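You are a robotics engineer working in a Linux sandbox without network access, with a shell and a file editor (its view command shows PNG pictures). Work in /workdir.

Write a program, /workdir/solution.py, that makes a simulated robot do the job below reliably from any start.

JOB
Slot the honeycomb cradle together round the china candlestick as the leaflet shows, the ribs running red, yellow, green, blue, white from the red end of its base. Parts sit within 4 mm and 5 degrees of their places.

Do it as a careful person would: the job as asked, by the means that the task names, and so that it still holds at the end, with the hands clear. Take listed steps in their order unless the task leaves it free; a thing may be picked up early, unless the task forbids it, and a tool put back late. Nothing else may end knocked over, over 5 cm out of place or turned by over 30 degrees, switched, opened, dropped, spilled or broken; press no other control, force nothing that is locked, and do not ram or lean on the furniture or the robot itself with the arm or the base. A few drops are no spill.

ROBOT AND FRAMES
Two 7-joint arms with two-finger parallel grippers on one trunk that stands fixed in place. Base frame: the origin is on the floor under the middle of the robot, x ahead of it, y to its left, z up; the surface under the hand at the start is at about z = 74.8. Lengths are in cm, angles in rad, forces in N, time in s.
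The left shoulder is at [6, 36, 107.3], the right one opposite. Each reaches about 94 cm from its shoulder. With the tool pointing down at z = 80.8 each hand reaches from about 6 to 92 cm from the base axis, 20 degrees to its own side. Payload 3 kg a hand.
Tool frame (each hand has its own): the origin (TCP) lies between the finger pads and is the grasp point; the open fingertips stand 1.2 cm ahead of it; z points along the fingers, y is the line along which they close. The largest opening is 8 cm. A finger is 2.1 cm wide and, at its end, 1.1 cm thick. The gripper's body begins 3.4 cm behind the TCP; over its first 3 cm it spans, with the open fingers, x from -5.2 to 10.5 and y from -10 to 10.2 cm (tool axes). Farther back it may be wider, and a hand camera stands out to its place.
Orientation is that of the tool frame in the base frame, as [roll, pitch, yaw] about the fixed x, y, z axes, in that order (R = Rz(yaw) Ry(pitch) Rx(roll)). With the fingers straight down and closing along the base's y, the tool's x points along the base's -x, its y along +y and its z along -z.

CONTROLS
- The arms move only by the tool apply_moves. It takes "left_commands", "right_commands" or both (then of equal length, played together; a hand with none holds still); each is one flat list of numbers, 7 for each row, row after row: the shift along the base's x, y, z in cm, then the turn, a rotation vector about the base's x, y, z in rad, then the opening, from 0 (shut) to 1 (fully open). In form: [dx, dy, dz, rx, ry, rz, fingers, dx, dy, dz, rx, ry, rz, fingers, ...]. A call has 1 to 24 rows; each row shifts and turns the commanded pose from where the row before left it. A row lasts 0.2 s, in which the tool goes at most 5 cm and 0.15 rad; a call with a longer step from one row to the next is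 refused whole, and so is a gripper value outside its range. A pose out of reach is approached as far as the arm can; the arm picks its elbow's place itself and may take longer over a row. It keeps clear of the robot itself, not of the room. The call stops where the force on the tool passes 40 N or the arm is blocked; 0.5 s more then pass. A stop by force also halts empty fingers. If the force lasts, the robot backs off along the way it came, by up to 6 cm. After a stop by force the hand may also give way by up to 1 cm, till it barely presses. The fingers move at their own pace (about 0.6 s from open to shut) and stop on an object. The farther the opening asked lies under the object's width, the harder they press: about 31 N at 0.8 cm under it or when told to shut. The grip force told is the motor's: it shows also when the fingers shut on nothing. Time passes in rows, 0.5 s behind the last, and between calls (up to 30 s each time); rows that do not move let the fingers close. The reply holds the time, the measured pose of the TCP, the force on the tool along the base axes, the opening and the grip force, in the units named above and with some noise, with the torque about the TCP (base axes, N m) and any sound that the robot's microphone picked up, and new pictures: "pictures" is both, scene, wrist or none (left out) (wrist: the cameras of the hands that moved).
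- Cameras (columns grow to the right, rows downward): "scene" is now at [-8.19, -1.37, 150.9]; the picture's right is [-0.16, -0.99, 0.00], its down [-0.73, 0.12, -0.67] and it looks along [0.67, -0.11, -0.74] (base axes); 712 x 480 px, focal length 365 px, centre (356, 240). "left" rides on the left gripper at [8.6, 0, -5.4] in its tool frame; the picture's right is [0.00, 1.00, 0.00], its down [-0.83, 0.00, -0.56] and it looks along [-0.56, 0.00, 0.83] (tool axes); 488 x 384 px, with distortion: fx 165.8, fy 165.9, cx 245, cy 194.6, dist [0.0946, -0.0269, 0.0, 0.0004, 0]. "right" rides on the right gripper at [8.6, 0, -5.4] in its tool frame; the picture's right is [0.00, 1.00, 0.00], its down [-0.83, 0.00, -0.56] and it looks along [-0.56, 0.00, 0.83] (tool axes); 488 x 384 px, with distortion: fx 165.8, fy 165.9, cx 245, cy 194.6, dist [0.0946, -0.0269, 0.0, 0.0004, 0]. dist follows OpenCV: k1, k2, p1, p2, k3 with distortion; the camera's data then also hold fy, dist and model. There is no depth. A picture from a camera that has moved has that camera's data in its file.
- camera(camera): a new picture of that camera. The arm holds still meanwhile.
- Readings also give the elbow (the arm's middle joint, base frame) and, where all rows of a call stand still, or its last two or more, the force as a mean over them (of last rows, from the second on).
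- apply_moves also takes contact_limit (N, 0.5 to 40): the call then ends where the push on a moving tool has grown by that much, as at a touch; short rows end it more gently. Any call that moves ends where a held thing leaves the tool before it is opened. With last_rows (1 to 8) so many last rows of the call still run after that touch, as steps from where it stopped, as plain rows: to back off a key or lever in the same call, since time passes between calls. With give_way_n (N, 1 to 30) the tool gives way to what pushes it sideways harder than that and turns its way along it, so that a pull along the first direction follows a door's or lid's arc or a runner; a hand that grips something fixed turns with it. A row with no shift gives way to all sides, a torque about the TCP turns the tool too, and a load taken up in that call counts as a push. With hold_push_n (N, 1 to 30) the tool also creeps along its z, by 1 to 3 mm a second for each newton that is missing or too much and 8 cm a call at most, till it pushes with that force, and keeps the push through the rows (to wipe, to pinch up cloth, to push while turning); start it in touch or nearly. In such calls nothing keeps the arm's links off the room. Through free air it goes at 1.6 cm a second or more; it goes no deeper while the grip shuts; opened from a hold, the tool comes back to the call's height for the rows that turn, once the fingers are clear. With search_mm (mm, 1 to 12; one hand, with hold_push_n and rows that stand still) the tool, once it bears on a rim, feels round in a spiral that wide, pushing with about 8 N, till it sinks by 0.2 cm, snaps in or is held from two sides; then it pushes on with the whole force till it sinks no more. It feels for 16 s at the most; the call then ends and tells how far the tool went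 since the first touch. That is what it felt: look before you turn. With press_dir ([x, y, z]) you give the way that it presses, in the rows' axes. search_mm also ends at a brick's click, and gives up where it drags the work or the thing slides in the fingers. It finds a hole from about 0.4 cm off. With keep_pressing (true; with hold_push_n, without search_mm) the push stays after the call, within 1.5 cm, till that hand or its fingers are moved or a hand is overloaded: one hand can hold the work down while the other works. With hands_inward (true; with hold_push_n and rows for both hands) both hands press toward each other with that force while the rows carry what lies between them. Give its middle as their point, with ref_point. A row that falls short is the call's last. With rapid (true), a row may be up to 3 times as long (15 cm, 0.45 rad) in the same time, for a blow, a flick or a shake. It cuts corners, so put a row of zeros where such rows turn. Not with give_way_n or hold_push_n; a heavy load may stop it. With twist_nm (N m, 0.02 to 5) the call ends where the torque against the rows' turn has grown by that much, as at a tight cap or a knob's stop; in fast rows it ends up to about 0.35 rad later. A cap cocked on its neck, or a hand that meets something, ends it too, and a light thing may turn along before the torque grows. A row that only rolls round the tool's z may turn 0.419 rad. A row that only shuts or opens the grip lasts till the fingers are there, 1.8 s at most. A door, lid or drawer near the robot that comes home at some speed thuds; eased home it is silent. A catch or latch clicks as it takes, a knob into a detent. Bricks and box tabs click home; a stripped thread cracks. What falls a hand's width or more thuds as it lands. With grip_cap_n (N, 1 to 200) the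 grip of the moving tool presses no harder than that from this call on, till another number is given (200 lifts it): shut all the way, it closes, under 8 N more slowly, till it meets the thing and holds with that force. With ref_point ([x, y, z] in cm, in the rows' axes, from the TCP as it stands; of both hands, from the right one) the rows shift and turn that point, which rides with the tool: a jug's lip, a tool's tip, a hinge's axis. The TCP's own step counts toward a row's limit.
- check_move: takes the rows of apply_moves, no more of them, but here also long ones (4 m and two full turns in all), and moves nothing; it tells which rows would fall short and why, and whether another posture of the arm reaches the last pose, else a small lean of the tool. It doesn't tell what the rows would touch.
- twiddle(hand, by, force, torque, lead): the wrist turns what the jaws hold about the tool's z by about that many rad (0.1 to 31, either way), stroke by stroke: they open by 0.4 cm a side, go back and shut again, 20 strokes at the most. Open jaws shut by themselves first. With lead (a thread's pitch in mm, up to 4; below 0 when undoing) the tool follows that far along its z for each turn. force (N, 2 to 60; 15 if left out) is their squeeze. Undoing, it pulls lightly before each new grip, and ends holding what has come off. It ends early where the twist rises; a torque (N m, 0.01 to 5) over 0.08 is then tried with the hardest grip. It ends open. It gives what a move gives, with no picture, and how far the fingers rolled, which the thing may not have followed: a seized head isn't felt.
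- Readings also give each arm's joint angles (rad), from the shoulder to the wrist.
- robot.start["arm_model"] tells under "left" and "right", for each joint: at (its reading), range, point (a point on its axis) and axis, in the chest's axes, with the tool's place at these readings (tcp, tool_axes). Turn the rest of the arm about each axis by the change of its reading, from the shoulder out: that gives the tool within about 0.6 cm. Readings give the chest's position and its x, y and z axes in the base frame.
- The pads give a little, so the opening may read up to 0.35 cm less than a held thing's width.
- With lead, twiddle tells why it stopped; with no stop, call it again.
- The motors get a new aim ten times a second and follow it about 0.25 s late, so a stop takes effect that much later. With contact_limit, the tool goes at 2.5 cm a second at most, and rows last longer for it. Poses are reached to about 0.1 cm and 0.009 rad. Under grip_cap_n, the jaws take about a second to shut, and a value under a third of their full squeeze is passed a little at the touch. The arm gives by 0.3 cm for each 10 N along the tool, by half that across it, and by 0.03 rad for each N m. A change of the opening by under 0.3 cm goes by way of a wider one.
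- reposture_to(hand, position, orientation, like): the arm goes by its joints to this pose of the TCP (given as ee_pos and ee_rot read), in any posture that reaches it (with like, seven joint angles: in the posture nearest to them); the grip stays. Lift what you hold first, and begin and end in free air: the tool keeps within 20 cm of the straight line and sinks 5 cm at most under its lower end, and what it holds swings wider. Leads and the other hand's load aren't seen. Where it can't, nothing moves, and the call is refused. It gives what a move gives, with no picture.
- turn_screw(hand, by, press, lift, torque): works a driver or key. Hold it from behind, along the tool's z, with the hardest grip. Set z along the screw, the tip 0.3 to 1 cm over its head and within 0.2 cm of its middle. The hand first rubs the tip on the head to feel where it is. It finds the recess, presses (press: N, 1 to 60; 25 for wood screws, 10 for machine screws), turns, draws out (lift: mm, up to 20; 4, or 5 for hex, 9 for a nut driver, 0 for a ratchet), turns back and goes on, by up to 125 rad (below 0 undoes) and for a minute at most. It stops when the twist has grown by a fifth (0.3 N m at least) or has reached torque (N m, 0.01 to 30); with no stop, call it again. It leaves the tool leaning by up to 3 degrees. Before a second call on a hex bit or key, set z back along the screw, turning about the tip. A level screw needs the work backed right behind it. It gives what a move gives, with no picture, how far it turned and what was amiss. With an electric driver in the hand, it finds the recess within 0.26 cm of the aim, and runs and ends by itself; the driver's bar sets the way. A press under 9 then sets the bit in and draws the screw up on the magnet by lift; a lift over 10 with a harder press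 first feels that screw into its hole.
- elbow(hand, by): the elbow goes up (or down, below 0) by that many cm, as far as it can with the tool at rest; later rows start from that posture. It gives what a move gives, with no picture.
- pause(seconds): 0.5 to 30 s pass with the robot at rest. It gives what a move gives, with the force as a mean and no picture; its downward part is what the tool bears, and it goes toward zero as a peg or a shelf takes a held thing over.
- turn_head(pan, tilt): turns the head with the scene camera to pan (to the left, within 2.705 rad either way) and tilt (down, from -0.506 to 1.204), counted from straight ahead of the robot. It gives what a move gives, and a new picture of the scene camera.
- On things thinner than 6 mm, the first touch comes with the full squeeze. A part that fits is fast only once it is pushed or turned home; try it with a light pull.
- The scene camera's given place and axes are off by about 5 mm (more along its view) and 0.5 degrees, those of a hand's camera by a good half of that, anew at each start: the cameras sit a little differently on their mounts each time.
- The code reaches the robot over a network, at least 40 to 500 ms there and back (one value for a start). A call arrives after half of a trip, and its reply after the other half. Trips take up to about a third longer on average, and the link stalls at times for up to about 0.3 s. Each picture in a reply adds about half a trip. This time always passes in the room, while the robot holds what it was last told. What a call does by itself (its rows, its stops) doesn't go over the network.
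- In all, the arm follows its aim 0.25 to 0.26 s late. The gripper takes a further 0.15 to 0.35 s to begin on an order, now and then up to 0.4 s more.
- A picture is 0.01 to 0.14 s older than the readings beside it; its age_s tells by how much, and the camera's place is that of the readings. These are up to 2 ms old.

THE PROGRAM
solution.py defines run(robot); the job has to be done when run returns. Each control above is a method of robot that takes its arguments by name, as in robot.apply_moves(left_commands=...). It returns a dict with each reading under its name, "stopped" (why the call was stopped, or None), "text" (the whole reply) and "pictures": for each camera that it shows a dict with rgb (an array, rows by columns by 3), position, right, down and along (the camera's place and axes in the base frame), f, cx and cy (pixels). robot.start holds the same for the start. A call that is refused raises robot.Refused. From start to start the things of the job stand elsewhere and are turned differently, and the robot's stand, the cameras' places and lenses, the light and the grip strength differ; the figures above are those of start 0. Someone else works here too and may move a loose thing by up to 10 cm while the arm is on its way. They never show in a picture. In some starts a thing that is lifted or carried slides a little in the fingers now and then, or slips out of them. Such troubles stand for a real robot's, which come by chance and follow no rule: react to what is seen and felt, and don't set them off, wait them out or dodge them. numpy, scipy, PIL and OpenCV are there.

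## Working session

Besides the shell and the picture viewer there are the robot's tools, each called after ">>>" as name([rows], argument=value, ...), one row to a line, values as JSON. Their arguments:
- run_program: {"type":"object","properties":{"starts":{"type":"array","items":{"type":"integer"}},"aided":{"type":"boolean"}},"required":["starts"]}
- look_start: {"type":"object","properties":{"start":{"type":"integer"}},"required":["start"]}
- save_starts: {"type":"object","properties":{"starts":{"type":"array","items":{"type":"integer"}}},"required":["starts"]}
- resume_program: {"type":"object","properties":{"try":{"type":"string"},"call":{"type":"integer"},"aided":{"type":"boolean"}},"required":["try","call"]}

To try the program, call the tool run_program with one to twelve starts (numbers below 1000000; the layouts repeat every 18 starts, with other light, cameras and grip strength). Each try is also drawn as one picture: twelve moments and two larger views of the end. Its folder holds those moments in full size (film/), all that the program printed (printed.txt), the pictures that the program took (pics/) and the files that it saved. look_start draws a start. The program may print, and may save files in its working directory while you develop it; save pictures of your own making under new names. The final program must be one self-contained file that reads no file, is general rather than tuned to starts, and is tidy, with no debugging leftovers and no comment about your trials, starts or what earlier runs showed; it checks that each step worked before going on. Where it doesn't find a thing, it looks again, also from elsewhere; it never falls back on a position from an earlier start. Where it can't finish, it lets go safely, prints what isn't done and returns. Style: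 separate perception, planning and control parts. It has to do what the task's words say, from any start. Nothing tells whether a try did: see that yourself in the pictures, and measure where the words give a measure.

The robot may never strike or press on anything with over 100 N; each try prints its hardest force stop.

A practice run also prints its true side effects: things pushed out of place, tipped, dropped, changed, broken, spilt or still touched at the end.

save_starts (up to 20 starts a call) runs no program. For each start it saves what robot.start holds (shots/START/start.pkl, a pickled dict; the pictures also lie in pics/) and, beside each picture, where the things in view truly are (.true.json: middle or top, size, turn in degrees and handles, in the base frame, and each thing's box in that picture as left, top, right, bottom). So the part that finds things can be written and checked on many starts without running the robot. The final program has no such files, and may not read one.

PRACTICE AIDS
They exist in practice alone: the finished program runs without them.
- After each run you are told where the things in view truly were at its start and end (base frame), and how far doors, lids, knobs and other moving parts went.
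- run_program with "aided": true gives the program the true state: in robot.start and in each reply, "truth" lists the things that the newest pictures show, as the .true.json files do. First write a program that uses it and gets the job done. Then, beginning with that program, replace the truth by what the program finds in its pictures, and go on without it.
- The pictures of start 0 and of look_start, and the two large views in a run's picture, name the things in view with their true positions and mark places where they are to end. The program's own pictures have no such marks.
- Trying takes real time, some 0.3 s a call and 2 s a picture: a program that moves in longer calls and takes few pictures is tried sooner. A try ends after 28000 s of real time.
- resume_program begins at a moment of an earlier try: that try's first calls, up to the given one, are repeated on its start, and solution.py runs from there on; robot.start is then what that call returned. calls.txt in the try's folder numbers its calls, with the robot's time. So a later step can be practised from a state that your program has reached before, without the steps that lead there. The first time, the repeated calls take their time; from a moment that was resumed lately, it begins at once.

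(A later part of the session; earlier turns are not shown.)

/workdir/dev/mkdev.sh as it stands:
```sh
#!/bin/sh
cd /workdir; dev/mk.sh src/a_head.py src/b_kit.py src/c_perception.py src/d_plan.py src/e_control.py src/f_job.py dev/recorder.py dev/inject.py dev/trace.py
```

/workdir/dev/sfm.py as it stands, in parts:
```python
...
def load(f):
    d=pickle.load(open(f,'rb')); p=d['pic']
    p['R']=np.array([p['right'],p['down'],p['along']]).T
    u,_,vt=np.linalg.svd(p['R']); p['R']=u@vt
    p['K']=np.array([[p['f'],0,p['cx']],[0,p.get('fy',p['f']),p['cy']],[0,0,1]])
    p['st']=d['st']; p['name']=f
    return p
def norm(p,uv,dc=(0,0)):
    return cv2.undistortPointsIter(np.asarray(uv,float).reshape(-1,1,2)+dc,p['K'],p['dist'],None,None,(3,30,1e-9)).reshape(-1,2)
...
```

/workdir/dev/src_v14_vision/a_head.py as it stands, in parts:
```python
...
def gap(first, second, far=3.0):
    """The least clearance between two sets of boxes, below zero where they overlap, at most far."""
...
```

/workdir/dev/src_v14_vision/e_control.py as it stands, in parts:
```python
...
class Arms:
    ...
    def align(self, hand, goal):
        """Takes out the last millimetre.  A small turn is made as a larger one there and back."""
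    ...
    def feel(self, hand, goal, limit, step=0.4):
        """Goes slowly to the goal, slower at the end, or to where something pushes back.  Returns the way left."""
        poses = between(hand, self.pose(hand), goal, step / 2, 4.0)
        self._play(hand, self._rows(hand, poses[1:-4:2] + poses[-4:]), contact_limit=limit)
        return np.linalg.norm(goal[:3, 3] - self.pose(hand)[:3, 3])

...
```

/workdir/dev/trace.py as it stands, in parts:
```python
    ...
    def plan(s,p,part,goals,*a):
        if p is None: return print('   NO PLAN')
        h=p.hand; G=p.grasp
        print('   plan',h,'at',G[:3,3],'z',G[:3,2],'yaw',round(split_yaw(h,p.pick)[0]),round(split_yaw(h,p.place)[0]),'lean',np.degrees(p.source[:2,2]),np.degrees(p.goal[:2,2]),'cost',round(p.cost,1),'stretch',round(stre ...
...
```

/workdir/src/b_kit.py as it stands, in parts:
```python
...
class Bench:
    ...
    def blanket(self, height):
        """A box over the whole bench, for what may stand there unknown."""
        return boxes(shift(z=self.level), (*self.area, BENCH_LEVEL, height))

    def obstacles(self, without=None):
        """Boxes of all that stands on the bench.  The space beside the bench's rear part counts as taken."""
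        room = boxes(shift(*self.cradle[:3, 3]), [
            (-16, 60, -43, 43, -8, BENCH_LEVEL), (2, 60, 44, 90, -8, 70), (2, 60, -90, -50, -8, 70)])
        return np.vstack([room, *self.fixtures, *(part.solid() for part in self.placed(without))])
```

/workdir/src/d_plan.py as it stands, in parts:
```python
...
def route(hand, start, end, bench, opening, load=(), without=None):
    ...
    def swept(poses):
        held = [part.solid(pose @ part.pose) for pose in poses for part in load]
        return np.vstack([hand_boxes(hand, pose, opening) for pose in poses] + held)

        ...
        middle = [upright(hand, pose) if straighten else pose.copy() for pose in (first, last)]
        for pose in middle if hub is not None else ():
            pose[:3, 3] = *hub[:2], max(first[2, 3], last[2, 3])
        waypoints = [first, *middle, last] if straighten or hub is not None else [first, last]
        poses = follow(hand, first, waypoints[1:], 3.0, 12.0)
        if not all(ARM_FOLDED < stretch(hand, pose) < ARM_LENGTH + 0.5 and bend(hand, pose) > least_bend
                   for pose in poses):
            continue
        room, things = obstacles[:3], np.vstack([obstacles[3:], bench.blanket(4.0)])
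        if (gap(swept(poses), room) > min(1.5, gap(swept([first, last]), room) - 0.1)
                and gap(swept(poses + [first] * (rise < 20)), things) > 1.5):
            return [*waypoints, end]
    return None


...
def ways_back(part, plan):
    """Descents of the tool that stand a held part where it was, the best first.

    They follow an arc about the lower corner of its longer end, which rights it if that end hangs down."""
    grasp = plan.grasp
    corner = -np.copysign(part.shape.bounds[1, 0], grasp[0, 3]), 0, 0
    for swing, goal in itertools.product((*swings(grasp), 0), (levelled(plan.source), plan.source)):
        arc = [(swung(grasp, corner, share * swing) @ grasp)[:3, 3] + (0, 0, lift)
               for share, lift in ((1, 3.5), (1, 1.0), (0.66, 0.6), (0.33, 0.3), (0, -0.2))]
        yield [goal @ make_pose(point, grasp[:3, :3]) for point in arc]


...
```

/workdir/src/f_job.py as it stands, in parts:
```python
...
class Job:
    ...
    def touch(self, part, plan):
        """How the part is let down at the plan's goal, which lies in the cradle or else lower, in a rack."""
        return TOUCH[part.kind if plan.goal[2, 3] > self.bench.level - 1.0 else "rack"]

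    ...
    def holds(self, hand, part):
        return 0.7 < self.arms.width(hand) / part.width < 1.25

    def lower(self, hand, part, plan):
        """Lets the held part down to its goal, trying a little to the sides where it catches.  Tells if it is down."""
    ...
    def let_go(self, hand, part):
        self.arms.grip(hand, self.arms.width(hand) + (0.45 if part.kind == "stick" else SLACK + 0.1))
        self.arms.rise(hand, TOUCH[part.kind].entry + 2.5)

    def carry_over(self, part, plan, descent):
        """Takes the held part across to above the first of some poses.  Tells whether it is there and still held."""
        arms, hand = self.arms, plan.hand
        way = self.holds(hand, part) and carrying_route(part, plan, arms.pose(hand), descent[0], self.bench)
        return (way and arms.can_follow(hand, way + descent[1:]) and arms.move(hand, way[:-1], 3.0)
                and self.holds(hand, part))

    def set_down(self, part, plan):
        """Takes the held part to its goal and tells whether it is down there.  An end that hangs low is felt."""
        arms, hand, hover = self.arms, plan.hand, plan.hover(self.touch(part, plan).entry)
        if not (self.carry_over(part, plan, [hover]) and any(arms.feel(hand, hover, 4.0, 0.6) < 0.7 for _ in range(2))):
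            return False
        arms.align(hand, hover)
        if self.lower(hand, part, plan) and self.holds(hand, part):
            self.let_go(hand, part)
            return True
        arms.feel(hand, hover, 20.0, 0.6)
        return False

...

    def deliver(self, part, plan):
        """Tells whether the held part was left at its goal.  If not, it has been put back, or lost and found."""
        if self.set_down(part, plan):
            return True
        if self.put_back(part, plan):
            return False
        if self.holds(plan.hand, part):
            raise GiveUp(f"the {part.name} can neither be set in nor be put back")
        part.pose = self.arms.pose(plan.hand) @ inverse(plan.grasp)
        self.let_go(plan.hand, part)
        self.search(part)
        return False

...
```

```bash
cd /workdir && cat dev/shelf.py | head -40; cat dev/util.py; ls runs/027_start93 runs/027_start93/film; python - <<'EOF'
import pickle
L=pickle.load(open('runs/027_start93/log.pkl','rb'))
for i in (815,822,824,825,827,829,831,833):
    r=L[i]['reply']; print(i,r['left_ee_pos'],r['left_ee_rot'],r['left_elbow'],r.get('stopped'))
print(L[829]['reply']['text'])
EOF
```

```text
import sys; sys.path.insert(0,'dev')
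import pickle,numpy as np,cv2,json
B={0:(58.3,-9.5),1:(68.3,-14.5),2:(63.3,-9.5),3:(58.3,.5),4:(68.3,-4.5),5:(58.3,-9.5),6:(63.3,.5),7:(68.3,-9.5),8:(58.3,-9.5),9:(68.3,-9.5),10:(63.3,.5),11:(43.3,.5),12:(68.3,-9.5),13:(58.3,-9.5),14:(63.3,-14.5),15:(63.3,-4.5),16:(68.3,.5),17:(58.3,.5)}
ims=[]
for k in range(18):
    s=pickle.load(open(f'shots/{k}/start.pkl','rb')); p=s['pictures']['scene']
    R=np.array([p['right'],p['down'],p['along']]).T
    def pr(X):
        c=(np.array(X)-p['position'])@R; return (int(round(p['cx']+p['f']*c[0]/c[2])),int(round(p['cy']+p['f']*c[1]/c[2])))
    im=p['rgb'][:,:,::-1].copy(); bx,by=B[k]
    x,y=bx+float(sys.argv[1]),by+float(sys.argv[2])
    cv2.line(im,pr([x,y,20]),pr([x,y,125]),(0,255,255),1)
    cv2.putText(im,str(k),(5,20),0,0.7,(0,255,0),2)
    ims.append(im[:330,:560])
cv2.imwrite('v/a.png',cv2.resize(np.vstack([np.hstack(ims[i:i+3]) for i in range(0,18,3)]),None,fx=0.9,fy=0.9,interpolation=cv2.INTER_AREA))
from data import *
S=build()
KIND={'wall':'wall','lower':'lower','upper':'upper','rail':'rail','candlestick':'stick','cradle base':'base'}
def kind_of(t):
    for k,v in KIND.items():
        if k in t['name']: return v,(t['name'].split('-')[0] if 'taped' in t['name'] else '')
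def truth_pose(t):
    c=t['centre']
    if 'cand' in t['name'] or 'base' in t['name']: return S.shift(*c)@S.turn('z',-90)
    return S.shift(c[0],c[1],c[2]-t['size'][2]/2)@S.turn('z',t['yaw'])
def truth_parts(R,upto=None,since=0):
    """truth of all things as of record number upto (positions persist when unseen)"""
    known=[]
    for r in R[since:upto]:
        for key in {kind_of(t) for t in r['truth'] or [] if kind_of(t)}:
            new=[S.Part(*key,truth_pose(t)) for t in r['truth'] if kind_of(t)==key]
            old=[p for p in known if (p.kind,p.colour)==key]; n=2 if key[0] in('wall','rail') else 1
            old.sort(key=lambda p:-min(np.linalg.norm(p.pose[:3,3]-q.pose[:3,3]) for q in new))
            known=[p for p in known if (p.kind,p.colour)!=key]+new+old[:n-len(new)]
    return known
def overlay(view,parts,others=(),scale=3):
    im=cv2.resize(np.clip(view.image*1.15,0,255).astype(np.uint8),None,fx=scale,fy=scale,interpolation=cv2.INTER_CUBIC)
    sc=S.EdgeScan(parts,[view],others,1)
    for u,v in view.pixels(sc.points)[0]: cv2.circle(im,(int((u+.5)*scale),int((v+.5)*scale)),1,(0,255,255),-1)
    return im
runs/027_start93:
calls.txt
cases.pkl
dev.txt
film
film.png
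log.pkl
pics
printed.txt
solution.py

runs/027_start93/film:
00_0s.png
01_43s.png
02_82s.png
03_185s.png
04_266s.png
05_416s.png
06_571s.png
07_831s.png
08_971s.png
09_1199s.png
10_1402s.png
11_1693s.png
815 [55.48, 39.41, 103.31] [3.137, 0.175, -3.047] [11.15, 17.37, 133.68] None
822 [55.81, 39.51, 103.24] [3.135, 0.176, -3.042] [11.02, 18.01, 133.95] None
824 [59.58, 8.14, 101.03] [-3.14, 0.171, 1.572] [14.57, 19.38, 134.01] None
825 [61.05, 6.14, 100.04] [-3.133, 0.171, 1.571] [15.94, 17.52, 132.32] None
827 [61.16, 5.91, 96.03] [-3.134, 0.171, 1.573] [16.59, 16.03, 130.9] stopped in row 2 (left hand): the force on the tool changed by as much as was asked; the commanded pose now lies on the row's line, as far along as the tool got
829 [60.95, 35.34, 102.91] [3.105, 0.156, 3.049] [14.81, 17.68, 132.67] stopped in row 16 (left hand): the force on the tool passed its limit at 62 N (the readings are from after the stop); the commanded pose is now the measured one
831 [60.21, 38.41, 96.65] [-3.138, 0.178, -3.039] [17.23, 17.17, 131.55] stopped in row 22 (left hand): the force on the tool passed its limit at 40 N (the readings are from after the stop); the commanded pose is now the measured one
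833 [58.43, 39.62, 96.18] [-3.14, 0.18, -3.039] [16.42, 17.13, 131.75] None
time_s: 1551.9
left_ee_pos: [60.95, 35.34, 102.91]
left_ee_rot: [3.105, 0.156, 3.049]
left_ft_force: [0.7, -5.6, -0.5]
left_ft_torque: [0.1, 0.03, -0.22]
left_grip_width: 0.9
left_gripper_force: 42.2
left_joint angles: [-1.595, -0.651, 1.487, 2.199, 0.798, 0.981, -0.616]
left_elbow: [14.81, 17.68, 132.67]
right_ee_pos: [36.84, -43.37, 117.14]
right_ee_rot: [3.14, 0.004, -3.137]
right_ft_force: [0.1, -0.3, -0.8]
right_ft_torque: [0.03, -0.03, -0.02]
right_grip_width: 7.99
right_gripper_force: 0.0
right_joint angles: [0.14, -0.817, -0.272, 2.501, -0.197, 1.438, -0.028]
right_elbow: [-11.33, -40.92, 134.45]
left joints allow a turn about the tool's z of: [3.491, -2.793]
chest position: [-0.01, -0.02, 107.3]
chest axes: [[1.0, 0.0, -0.0001], [0.0, 1.0, 0.0002], [0.0001, -0.0002, 1.0]]
head pan, tilt: [0.096, 0.831]
stops so far: 1, the hardest at 62 N
stopped in row 16 (left hand): the force on the tool passed its limit at 62 N (the readings are from after the stop); the commanded pose is now the measured one
```

View /workdir/runs/027_start93/film.png

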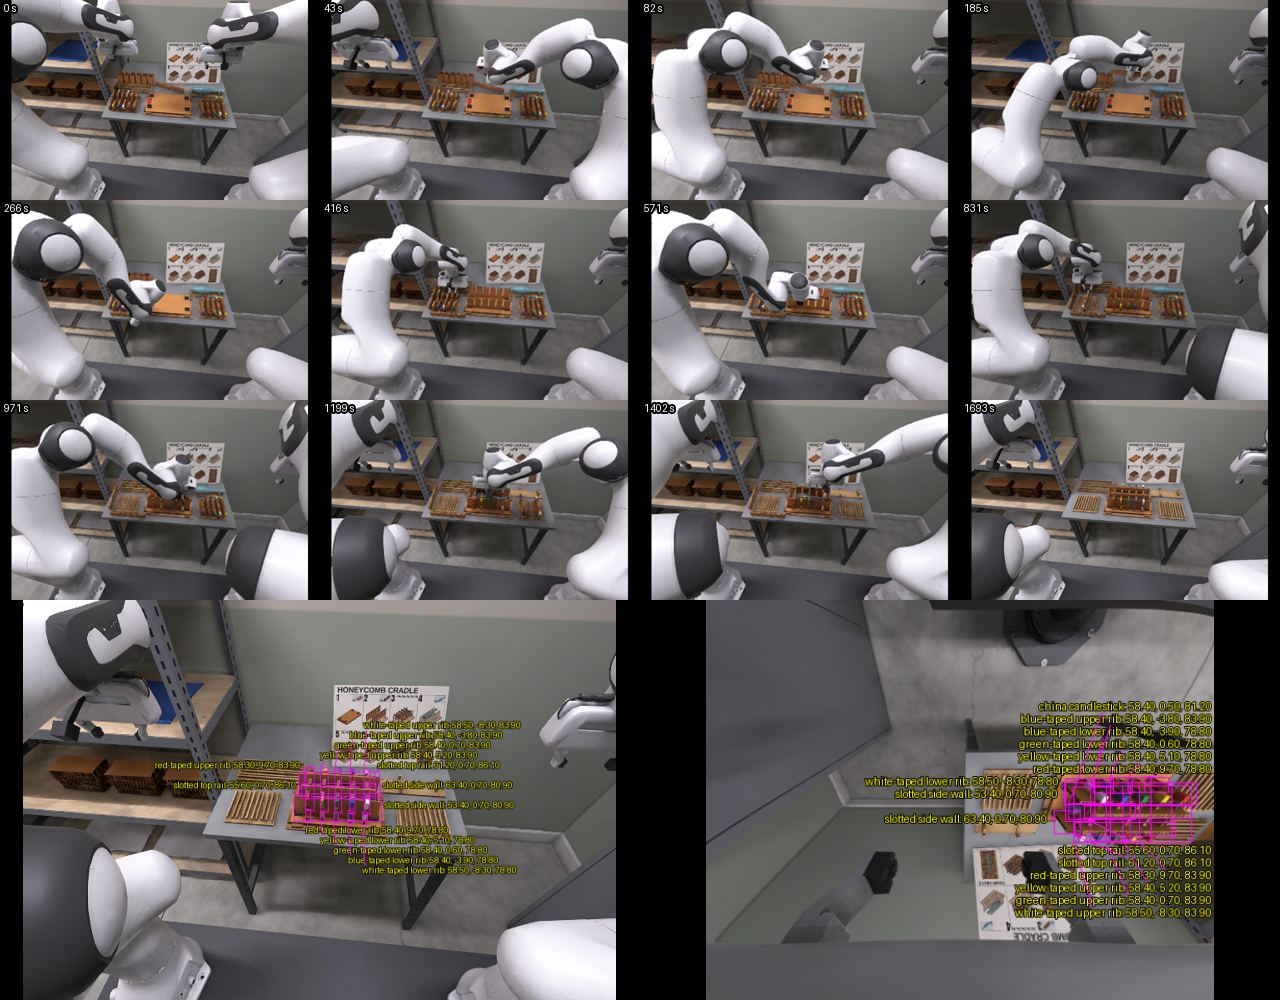

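```bash
cd /workdir && grep -n -B6 "passed its limit" runs/012_start29/dev.txt | cut -c1-230 | head -20; grep -c REPOSTURE runs/01[3-6]*/dev.txt | grep -v ":0"; python - <<'EOF'
import pickle,cv2,numpy as np
L=pickle.load(open('runs/027_start99/log.pkl','rb'))
for i in range(655,712):
    r=L[i]['reply']
    t=[t for t in r.get('truth') or [] if 'blue-taped upper' in t['name']]
    if r['pictures']: print(i,list(r['pictures']),t and (t[0]['centre'],t[0]['yaw'],t[0].get('tilt')))
ims=[cv2.imdecode(list(L[i]['reply']['pictures'].values())[0]['rgb'],1)[:,:,::-1] for i in (656,664,701,704)]
cv2.imwrite('v/a.png',cv2.resize(np.vstack([np.hstack(ims[:2]),np.hstack(ims[2:])]),None,fx=1.3,fy=1.3))
EOF
```

```text
200-  #245 387.3 l pick_up n5 [37.27, 35.52, 81.88] F [-0.6, 0.5, 0.6] [0.0, 0.01, -0.01] w 0.91 42.3 q [-0.2 -0.   0.2  3.  -0.1  0.2  0.1] 
201-  #247 390.5 l deliver n9 [37.1, 25.63, 90.29] F [0.32, -0.28, -0.22] [-0.02, -0.01, 0.0] w 0.91 41.6 q [ 0.1 -0.4  0.3  2.9  0.2  0.5  0.2] 
202-  #248 391.8 l deliver n3 [37.4, 25.79, 90.3] F [0.14, 0.02, 0.0] [-0.04, -0.02, -0.01] w 0.91 42.2 q [ 0.1 -0.3  0.3  2.9  0.2  0.5  0.2] 
203-  #249 393.0 l deliver n3 [37.27, 25.67, 90.29] F [-0.14, -0.08, 0.1] [-0.02, -0.01, 0.0] w 0.91 41.8 q [ 0.1 -0.3  0.3  2.9  0.2  0.5  0.2] 
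204-   held yellow lower rib true off [-0.18  0.06  0.05] yaw 0.0 -0.3 tilt 0 
205-  #251 398.9 l lower n24 [37.44, 25.73, 80.73] F [0.8, 1.1, -0.1] [-0.02, 0.0, 0.03] w 0.91 41.7 q [-0.   0.1  0.3  2.9 -0.2  0.1  0.4] 
206:  #252 400.5 l lower n4 [37.47, 25.72, 79.54] F [0.2, -0.6, 0.0] [0.0, 0.06, -0.06] w 0.91 41.9 q [ 0.   0.1  0.2  2.9 -0.3  0.1  0.5] stops so far: 1, the hardest at 40 N stopped in row 4 (left hand): the force on the tool pa
656 ['right'] ([66.5, -31.4, 77.4], 0.0, 0)
659 ['right'] ([66.5, -31.4, 77.4], 0.0, 0)
665 ['right'] ([66.5, -31.4, 77.4], 0.0, 0)
701 ['right'] ([67.1, -28.8, 75.8], 0.0, 121)
704 ['right'] ([67.1, -28.8, 75.8], 0.0, 121)
707 ['right'] ([67.1, -28.8, 75.8], 0.0, 121)
710 ['right'] ([67.1, -28.8, 75.8], 0.0, 121)Traceback (most recent call last):
  File "<stdin>", line 7, in <module>
IndexError: list index out of range
```

View /workdir/v/a.png

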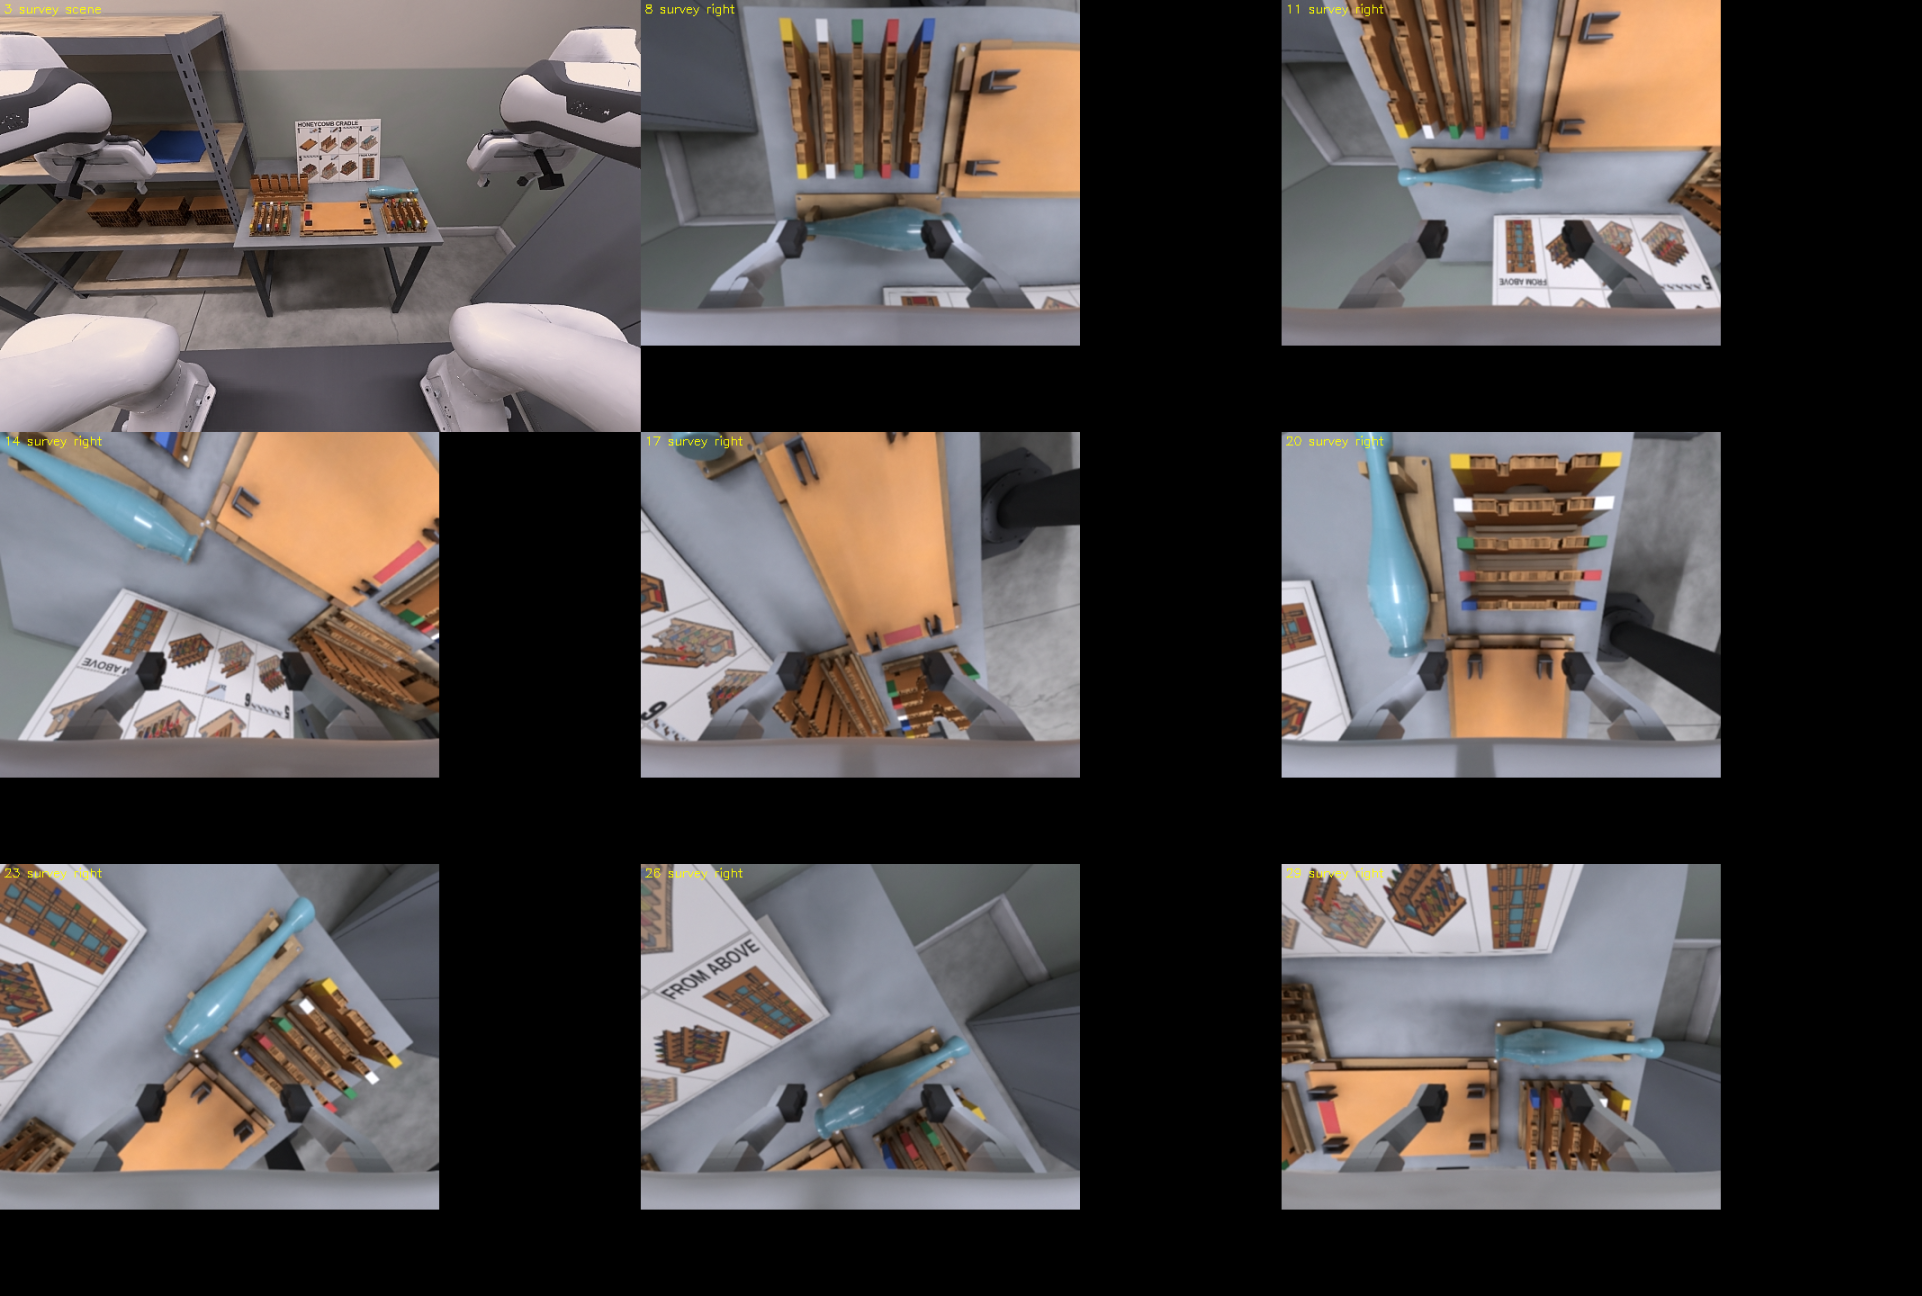

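```bash
cd /workdir && python - <<'EOF'
import pickle,cv2,numpy as np
L=pickle.load(open('runs/027_start99/log.pkl','rb'))
ims=[cv2.imdecode(list(L[i]['reply']['pictures'].values())[0]['rgb'],1)[:,:,::-1] for i in (656,701)]
cv2.imwrite('v/a.png',cv2.resize(np.hstack(ims),None,fx=1.3,fy=1.3))
EOF
```

```text
(no output)
```

View /workdir/v/a.png

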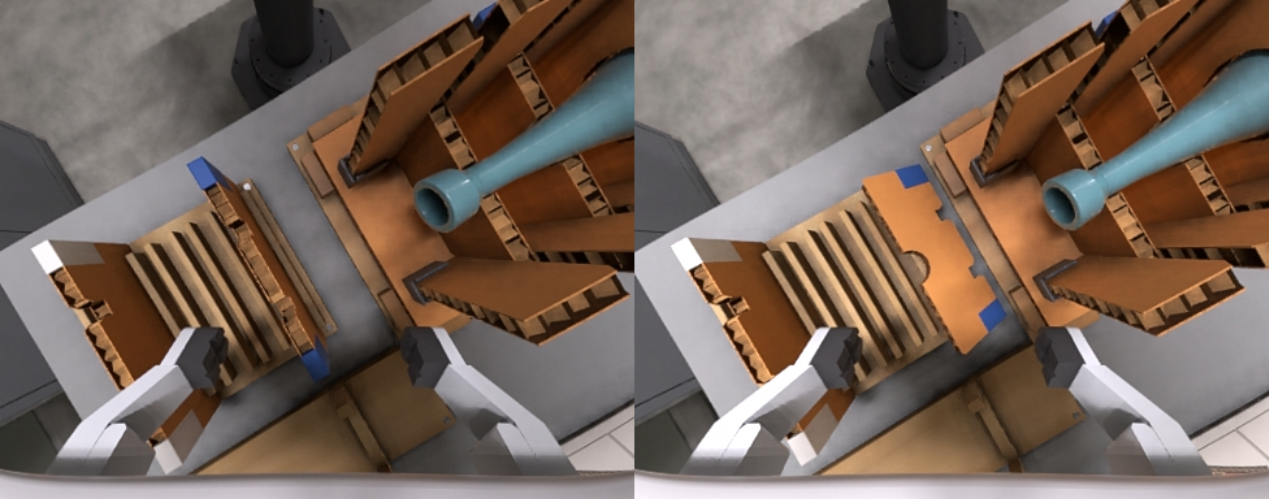

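```bash
cd /workdir && python - <<'EOF'
p='src/f_job.py'; s=open(p).read()
old=s[s.index("    def set_down"):s.index("    def deliver")]
new='''    def leave(self, part, plan):
        """Lets the held part down the last of the way and, if it gets there, lets go of it and tells so."""
        down = self.lower(plan.hand, part, plan) and self.holds(plan.hand, part)
        if down:
            self.let_go(plan.hand, part)
        return down

    def set_down(self, part, plan):
        """Takes the held part to its goal and tells whether it is down there.  An end that hangs low is felt."""
        arms, hand, hover = self.arms, plan.hand, plan.hover(self.touch(part, plan).entry)
        if not (self.carry_over(part, plan, [hover]) and any(arms.feel(hand, hover, 4.0, 0.6) < 0.7 for _ in range(2))):
            return False
        arms.align(hand, hover)
        if self.leave(part, plan):
            return True
        arms.feel(hand, hover, 20.0, 0.6)
        return False

    def put_back(self, part, plan):
        """Stands the held part where it was, and tells whether it is down there."""
        for goal, descent in ways_back(part, plan):
            if (self.carry_over(part, plan, descent)
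                    and all(self.arms.feel(plan.hand, pose, 10.0) < 2.4 for pose in descent)
                    and self.leave(part, replace(plan, goal=goal))):
                return True
        return False

'''
s=s.replace(old,new); open(p,'w').write(s)
p='src/d_plan.py'; s=open(p).read()
s=s.replace('''    """Descents of the tool that stand a held part where it was, the best first.

    They follow an arc about the lower corner of its longer end, which rights it if that end hangs down."""''','''    """Poses at which a held part can be stood where it was, the best first, each with the tool's way down to it.

    That way is an arc about the lower corner of the part's longer end, which rights it if that end hangs down."""''')
s=s.replace("(0.33, 0.3), (0, -0.2))]\n        yield [goal","(0.33, 0.4), (0.05, 0.6))]\n        yield goal, [goal")
s=s.replace('''        room, things = obstacles[:3], np.vstack([obstacles[3:], bench.blanket(4.0)])
        if (gap(swept(poses), room) > min(1.5, gap(swept([first, last]), room) - 0.1)
                and gap(swept(poses + [first] * (rise < 20)), things) > 1.5):
''','''        room, things = obstacles[:3], np.vstack([obstacles[3:], bench.blanket(4.0)])
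        least_room = min(1.6, gap(swept([first]), room), max(0.0, gap(swept([last]), room))) - 0.1
        if gap(swept(poses), room) > least_room and gap(swept(poses + [first] * (rise < 20)), things) > 1.5:
''')
open(p,'w').write(s)
EOF
grep -n "least_room" -B3 -A4 src/d_plan.py; ls runs/016*/falls.pkl; cat dev/inject_drops.py; python - <<'EOF'
import pickle,glob
for f in sorted(glob.glob('/workdir/runs/016_*/falls.pkl')):
    F=pickle.load(open(f,'rb')); print(f,len(F)); 
    for x in F: print('  ',str(x)[:260])
EOF
```

```text
114-                   for pose in poses):
115-            continue
116-        room, things = obstacles[:3], np.vstack([obstacles[3:], bench.blanket(4.0)])
117:        least_room = min(1.6, gap(swept([first]), room), max(0.0, gap(swept([last]), room))) - 0.1
118:        if gap(swept(poses), room) > least_room and gap(swept(poses + [first] * (rise < 20)), things) > 1.5:
119-            return [*waypoints, end]
120-    return None
121-
122-
runs/016_start69/falls.pkl
runs/016_start70/falls.pkl
runs/016_start71/falls.pkl
runs/016_start72/falls.pkl
runs/016_start73/falls.pkl
runs/016_start74/falls.pkl
runs/016_start75/falls.pkl
runs/016_start76/falls.pkl
runs/016_start77/falls.pkl
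runs/016_start78/falls.pkl
runs/016_start79/falls.pkl
runs/016_start80/falls.pkl
INJECTION='''
_rng=np.random.default_rng()
def _drop(self,part,rec):
    arms=self.arms
    taken=[o.pose for o in self.bench.parts if o.seated and o.kind==part.kind]
    goals=[p for p in [self.bench.cradle@s for s in seats(part.kind,part.colour)] if not any(np.allclose(p,q) for q in taken)]
    plan=self.choose(part,goals)
    if plan is None or not self.confirm(part,plan) or not self.pick_up(part,plan,0.0): return
    hand=plan.hand; hover=plan.hover(TOUCH[part.kind].entry)
    way=route(hand,arms.pose(hand),hover,self.bench,arms.width(hand),part,plan.grasp)
    rows=arms._rows(hand,follow(hand,arms.pose(hand),way,3.0))
    k=int(_rng.integers(1,len(rows))); n=len(rows); rows=rows[:k+3]; w=arms.width(hand)+0.5
    for r in rows[k:]: r[6]=w/8
    arms.opening[hand]=w; arms._play(hand,rows); arms.grip(hand,w)
    last=arms.pose(hand)@inverse(plan.grasp); print('   DROP',part.name,k,'of',n,last[:3,3])
    self.bench.vacated.append(replace(part,pose=levelled(part.pose))); part.pose=None
    arms.rise(hand,8.0); old=self.bench.fixtures; self.bench.fixtures=old+[self.bench.blanket(13.0)]
    x,y,_=last[:3,3]; hand='left' if y>self.bench.cradle[1,3] else 'right'
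    rec.tag='fallen'
    views=[v for dx,dy in ((-9,-8),(-9,8),(0,12),(7,8),(7,-8),(0,-12),(0,0)) for v in self.look(hand,np.array([x+dx,y+dy,self.bench.level]),27.0)]
    rec.tag=''
    self.bench.fixtures=old
    pp=lambda p:(p.kind,p.colour,None if p.pose is None else p.pose.copy(),p.seated)
    _falls.append((pp(part),last,[(v.index,v.hand,v.camera.copy(),v.tool.copy()) for v in views],[pp(o) for o in self.bench.placed()],self.bench.fixtures,[pp(o) for o in self.bench.vacated]))
    pickle.dump(_falls,open('falls.pkl','wb'))
    print('   LANDED',[(t['name'],t['centre'],t['yaw'],t.get('tilt')) for t in rec.known if kind_of(t)==(part.kind,part.colour)][:2])
_falls=[]
def _assemble(self):
    rec=self.arms.robot
    self.survey(); self.free_rails()
    Job.inspect=lambda self,hand,part: np.eye(4)
    P=self.bench.parts
    P[:2]=sorted(P[:2],key=lambda p:p.pose[0,3]); P[-2:]=sorted(P[-2:],key=lambda p:p.pose[0,3])
    stage=int(_rng.choice([2,3,4,5,6,6,8,9,10,11,12,13]))
    for part in P[:stage]: self.fit(part)
    todo=[P[stage]]+([P[8+(stage+1)%5]] if stage<7 else [])+([P[13]] if stage<13 else [])
    for part in todo: _drop(self,part,rec)
    raise GiveUp("drops only")
Job.assemble=_assemble
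'''
/workdir/runs/016_start69/falls.pkl 3
   (('lower', 'blue', None, False), array([[-8.52983380e-01,  5.21878363e-01,  7.89483289e-03,
         6.43866290e+01],
       [-5.21907134e-01, -8.52999934e-01, -2.01419987e-03,
         1.14339417e+00],
       [ 5.68312460e-03, -5.83844862e-03,  9.99966807e-01
   (('upper', 'yellow', None, False), array([[ 9.99999824e-01,  5.92652803e-04, -9.43891413e-07,
         6.25700047e+01],
       [-5.92653555e-04,  9.99998556e-01, -1.59265264e-03,
        -1.70421164e+01],
       [-1.22464630e-16,  1.59265292e-03,  9.99998732e-
   (('rail', '', None, False), array([[-3.20364210e-03, -9.99993580e-01, -1.60545936e-03,
         7.42653783e+01],
       [ 9.99986868e-01, -3.21003422e-03,  3.99486140e-03,
         2.13766172e+01],
       [-3.99998933e-03, -1.59264018e-03,  9.99990732e-01,
   
/workdir/runs/016_start70/falls.pkl 3
   (('lower', 'white', None, False), array([[-9.99986398e-01,  3.67490394e-03,  3.70117554e-03,
         6.83343564e+01],
       [-3.68662390e-03, -9.99988197e-01, -3.16472200e-03,
        -8.59998014e+00],
       [ 3.68950181e-03, -3.17832379e-03,  9.99988143e-0
   (('upper', 'green', None, False), array([[ 9.99996732e-01, -1.57540906e-03,  2.01360724e-03,
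         6.80600326e+01],
       [ 1.59264973e-03,  9.99961843e-01, -8.58935177e-03,
        -2.37748271e+00],
       [-1.99999867e-03,  8.59253067e-03,  9.99961083e-0
   (('rail', '', None, False), array([[ 3.79622467e-03, -9.99977304e-01,  5.56601054e-03,
         6.83313539e+01],
       [ 9.99968294e-01,  3.75711054e-03, -7.02101430e-03,
         5.71352040e+00],
       [ 6.99994283e-03,  5.59248742e-03,  9.99959862e-01,
   
/workdir/runs/016_start71/falls.pkl 3
   (('lower', 'yellow', None, False), array([[ 9.99975373e-01, -6.63687276e-03, -2.28152634e-03,
         5.74010009e+01],
       [ 6.62552196e-03,  9.99965813e-01, -4.94715994e-03,
         2.46322761e+01],
       [ 2.31428202e-03,  4.93192180e-03,  9.99985160e-
   (('upper', 'white', None, False), array([[ 9.99995417e-01,  3.75546230e-04, -3.00414175e-03,
         5.65048705e+01],
       [-4.07344566e-04,  9.99943828e-01, -1.05912327e-02,
        -3.14575734e+01],
       [ 2.99999550e-03,  1.05924078e-02,  9.99939399e-0
   (('rail', '', None, False), array([[-5.20352223e-03, -9.99985135e-01,  1.62905656e-03,
         6.66845427e+01],
       [ 9.99961961e-01, -5.21479145e-03, -6.99155158e-03,
         2.11234217e+01],
       [ 6.99994283e-03,  1.59261390e-03,  9.99974232e-01,
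   
/workdir/runs/016_start72/falls.pkl 2
   (('upper', 'blue', None, False), array([[ 9.99975324e-01, -4.48390715e-04,  7.01066091e-03,
         5.79789742e+01],
       [ 5.92639035e-04,  9.99787889e-01, -2.05870469e-02,
        -1.63551204e+01],
       [-6.99994283e-03,  2.05906937e-02,  9.99763484e-01
   (('rail', '', None, False), array([[-2.03673204e-04, -9.99999804e-01, -5.92653543e-04,
         5.86521890e+01],
       [ 9.99999979e-01, -2.03673168e-04, -1.20707648e-07,
        -4.54999961e+00],
       [ 1.22392079e-16, -5.92653555e-04,  9.99999824e-01,
   
/workdir/runs/016_start73/falls.pkl 2
   (('upper', 'blue', None, False), array([[ 9.99987324e-01,  8.64597130e-04,  4.96019082e-03,
         6.77154471e+01],
       [-5.92646147e-04,  9.98509854e-01, -5.45684893e-02,
        -2.41498860e+01],
       [-4.99997917e-03,  5.45648580e-02,  9.98497710e-01
   (('rail', '', None, False), array([[ 1.79632224e-03, -9.99969590e-01, -7.58897584e-03,
         7.95907526e+01],
       [ 9.99996387e-01,  1.78108892e-03,  2.01357654e-03,
         1.12732639e+01],
       [-1.99999867e-03, -7.59256545e-03,  9.99969176e-01,
   
/workdir/runs/016_start74/falls.pkl 3
   (('lower', 'yellow', None, False), array([[ 9.99986582e-01,  4.59030240e-03, -2.40122217e-03,
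         6.17416687e+01],
       [-4.61874218e-03,  9.99917623e-01, -1.19755428e-02,
         1.99351943e+01],
       [ 2.34605301e-03,  1.19864727e-02,  9.99925407e-
   (('upper', 'white', None, False), array([[ 9.99981047e-01,  3.58467812e-03, -5.00566240e-03,
         6.21147780e+01],
       [-3.59260095e-03,  9.99992307e-01, -1.57467951e-03,
        -3.55022053e+01],
       [ 4.99997917e-03,  1.59263301e-03,  9.99986232e-0
   (('rail', '', None, False), array([[-1.20367051e-03, -9.99977560e-01,  6.59019377e-03,
         7.30379229e+01],
       [ 9.99997276e-01, -1.19046156e-03,  2.00788910e-03,
         1.38832736e+01],
       [-1.99999867e-03,  6.59259265e-03,  9.99976269e-01,
   
/workdir/runs/016_start75/falls.pkl 3
   (('lower', 'blue', None, False), array([[ 9.18214165e-01,  3.96084040e-01, -4.23586539e-04,
         5.53249593e+01],
       [-3.96043914e-01,  9.18135358e-01,  1.32922348e-02,
         3.04881803e+01],
       [ 5.65375184e-03, -1.20373594e-02,  9.99911565e-01
   (('upper', 'yellow', None, False), array([[ 9.99987324e-01,  6.20607287e-04,  4.99658561e-03,
         5.81252669e+01],
       [-5.92646147e-04,  9.99984169e-01, -5.59558666e-03,
        -3.26230185e+00],
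       [-4.99997917e-03,  5.59255453e-03,  9.99971861e-
   (('rail', '', None, False), array([[ 2.03672287e-04,  9.99989430e-01,  4.59324836e-03,
         5.57982591e+01],
       [-9.99995479e-01,  2.17448947e-04, -2.99902840e-03,
         2.57842214e+00],
       [-2.99999550e-03, -4.59261678e-03,  9.99984954e-01,
   
/workdir/runs/016_start76/falls.pkl 3
   (('lower', 'white', None, False), array([[ 9.99977068e-01,  1.05605589e-03,  6.68937988e-03,
         6.74317383e+01],
       [-1.09509035e-03,  9.99982381e-01,  5.83431587e-03,
        -1.63244353e+00],
       [-6.68310066e-03, -5.84150756e-03,  9.99960606e-0
   (('upper', 'green', None, False), array([[ 9.99982361e-01,  5.60764815e-03,  1.95744729e-03,
         6.85303106e+01],
       [-5.59261325e-03,  9.99955453e-01, -7.60364682e-03,
        -4.44236195e+00],
       [-1.99999867e-03,  7.59256545e-03,  9.99969176e-0
   (('rail', '', None, False), array([[ 1.79632583e-03, -9.99997118e-01,  1.59265035e-03,
         7.92746646e+01],
       [ 9.99998387e-01,  1.79632355e-03, -2.86092357e-06,
         2.16300096e+01],
       [ 1.22767989e-16,  1.59265292e-03,  9.99998732e-01,
   
/workdir/runs/016_start77/falls.pkl 3
   (('lower', 'blue', None, False), array([[ 9.99999710e-01,  6.77053103e-04,  3.48217690e-04,
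         5.65482958e+01],
       [-6.80882204e-04,  9.99937980e-01,  1.11163052e-02,
         2.24904665e+01],
       [-3.40669764e-04, -1.11165391e-02,  9.99938151e-01
   (('upper', 'yellow', None, False), array([[ 9.99996732e-01, -1.59146733e-03,  2.00093967e-03,
         5.77100953e+01],
       [ 1.59264973e-03,  9.99998558e-01, -5.89467500e-04,
        -2.75670821e+01],
       [-1.99999867e-03,  5.92652370e-04,  9.99997824e-
   (('rail', '', None, False), array([[-3.20364210e-03, -9.99988369e-01,  3.60544198e-03,
         6.89979218e+01],
       [ 9.99986868e-01, -3.21801752e-03, -3.98843335e-03,
         1.64933613e+01],
       [ 3.99998933e-03,  3.59261712e-03,  9.99985546e-01,
   
/workdir/runs/016_start78/falls.pkl 2
   (('lower', 'white', None, False), array([[ 5.77968449e-01,  8.16029501e-01,  6.95163384e-03,
         6.06605319e+01],
       [-8.16058038e-01,  5.77960531e-01,  3.30217098e-03,
         2.34325517e+01],
       [-1.32310105e-03, -7.58148731e-03,  9.99970385e-0
   (('upper', 'green', None, False), array([[ 9.99991917e-01,  4.61677559e-04,  3.99408274e-03,
         6.14902293e+01],
       [-4.07343140e-04,  9.99907516e-01, -1.35938631e-02,
        -2.79427104e+01],
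       [-3.99998933e-03,  1.35921263e-02,  9.99899622e-0
/workdir/runs/016_start79/falls.pkl 2
   (('upper', 'red', None, False), array([[ 9.99997917e-01, -4.24516444e-04, -1.99642452e-03,
         6.70298823e+01],
       [ 4.07345584e-04,  9.99962993e-01, -8.59336180e-03,
        -2.32774629e+01],
       [ 1.99999867e-03,  8.59253067e-03,  9.99961083e-01,
   (('rail', '', None, False), array([[-1.20367231e-03, -9.99962369e-01,  8.59133800e-03,
         6.55812190e+01],
       [ 9.99998776e-01, -1.19503594e-03,  1.01030481e-03,
        -9.53338452e+00],
       [-9.99999833e-04,  8.59254356e-03,  9.99962583e-01,
   
/workdir/runs/016_start80/falls.pkl 3
   (('lower', 'green', None, False), array([[ 9.90929833e-01,  1.34344781e-01, -3.08975484e-03,
         5.71972183e+01],
       [-1.34339576e-01,  9.90933655e-01,  1.83547250e-03,
         1.04083291e+01],
       [ 3.30832820e-03, -1.40374810e-03,  9.99993542e-0
   (('upper', 'red', None, False), array([[ 9.99997917e-01,  4.18525269e-04,  1.99768909e-03,
         5.80901114e+01],
       [-4.07345584e-04,  9.99984274e-01, -5.59343865e-03,
        -3.22231248e+00],
       [-1.99999867e-03,  5.59261325e-03,  9.99982361e-01,
   (('rail', '', None, False), array([[ 1.79631146e-03, -9.99961408e-01, -8.59971901e-03,
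         6.63688091e+01],
       [ 9.99990387e-01,  1.83062956e-03, -3.98440020e-03,
         6.96334774e+00],
       [ 3.99998933e-03, -8.59247911e-03,  9.99955084e-01,
   
```

```bash
cd /workdir && python - <<'EOF'
import pickle,glob,cv2,numpy as np,re
ims=[]
for f in sorted(glob.glob('runs/016_*/falls.pkl')):
    d=f.rsplit('/',1)[0]; F=pickle.load(open(f,'rb')); L=pickle.load(open(d+'/log.pkl','rb'))
    for k,x in enumerate(F):
        kind,col=x[0][:2]; last=x[1]; best=None
        for idx,hand,cam,tool in x[2]:
            r=L[idx]['reply']
            T=[t for t in r.get('truth') or [] if kind in t['name'] and col in t['name']]
            if not T: continue
            t=min(T,key=lambda t:np.linalg.norm(np.array(t['centre'])[:2]-last[:2,3]))
            c=(np.array(t['centre'])-cam[:3,3])@cam[:3,:3]; u=245+166*c[0]/c[2]; v=195+166*c[1]/c[2]
            s=np.hypot(u-245,v-140)
            if best is None or s<best[0]: best=(s,idx,t,u,v)
        if best is None: print(d,k,kind,col,'not seen'); continue
        s,idx,t,u,v=best
        im=cv2.imdecode(list(L[idx]['reply']['pictures'].values())[0]['rgb'],1)[:,:,::-1].copy()
        u=int(np.clip(u,120,368)); v=int(np.clip(v,100,284)); im=im[v-100:v+100,u-120:u+120].copy()
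        cv2.putText(im,f"{d[-2:]}.{k} {col} {kind} z{t['centre'][2]} t{t.get('tilt')}",(2,12),0,0.42,(0,255,255),1)
        ims.append(im)
while len(ims)%6: ims.append(ims[0]*0)
cv2.imwrite('v/a.png',np.vstack([np.hstack(ims[i:i+6]) for i in range(0,len(ims),6)]))
EOF
```

```text
(no output)
```

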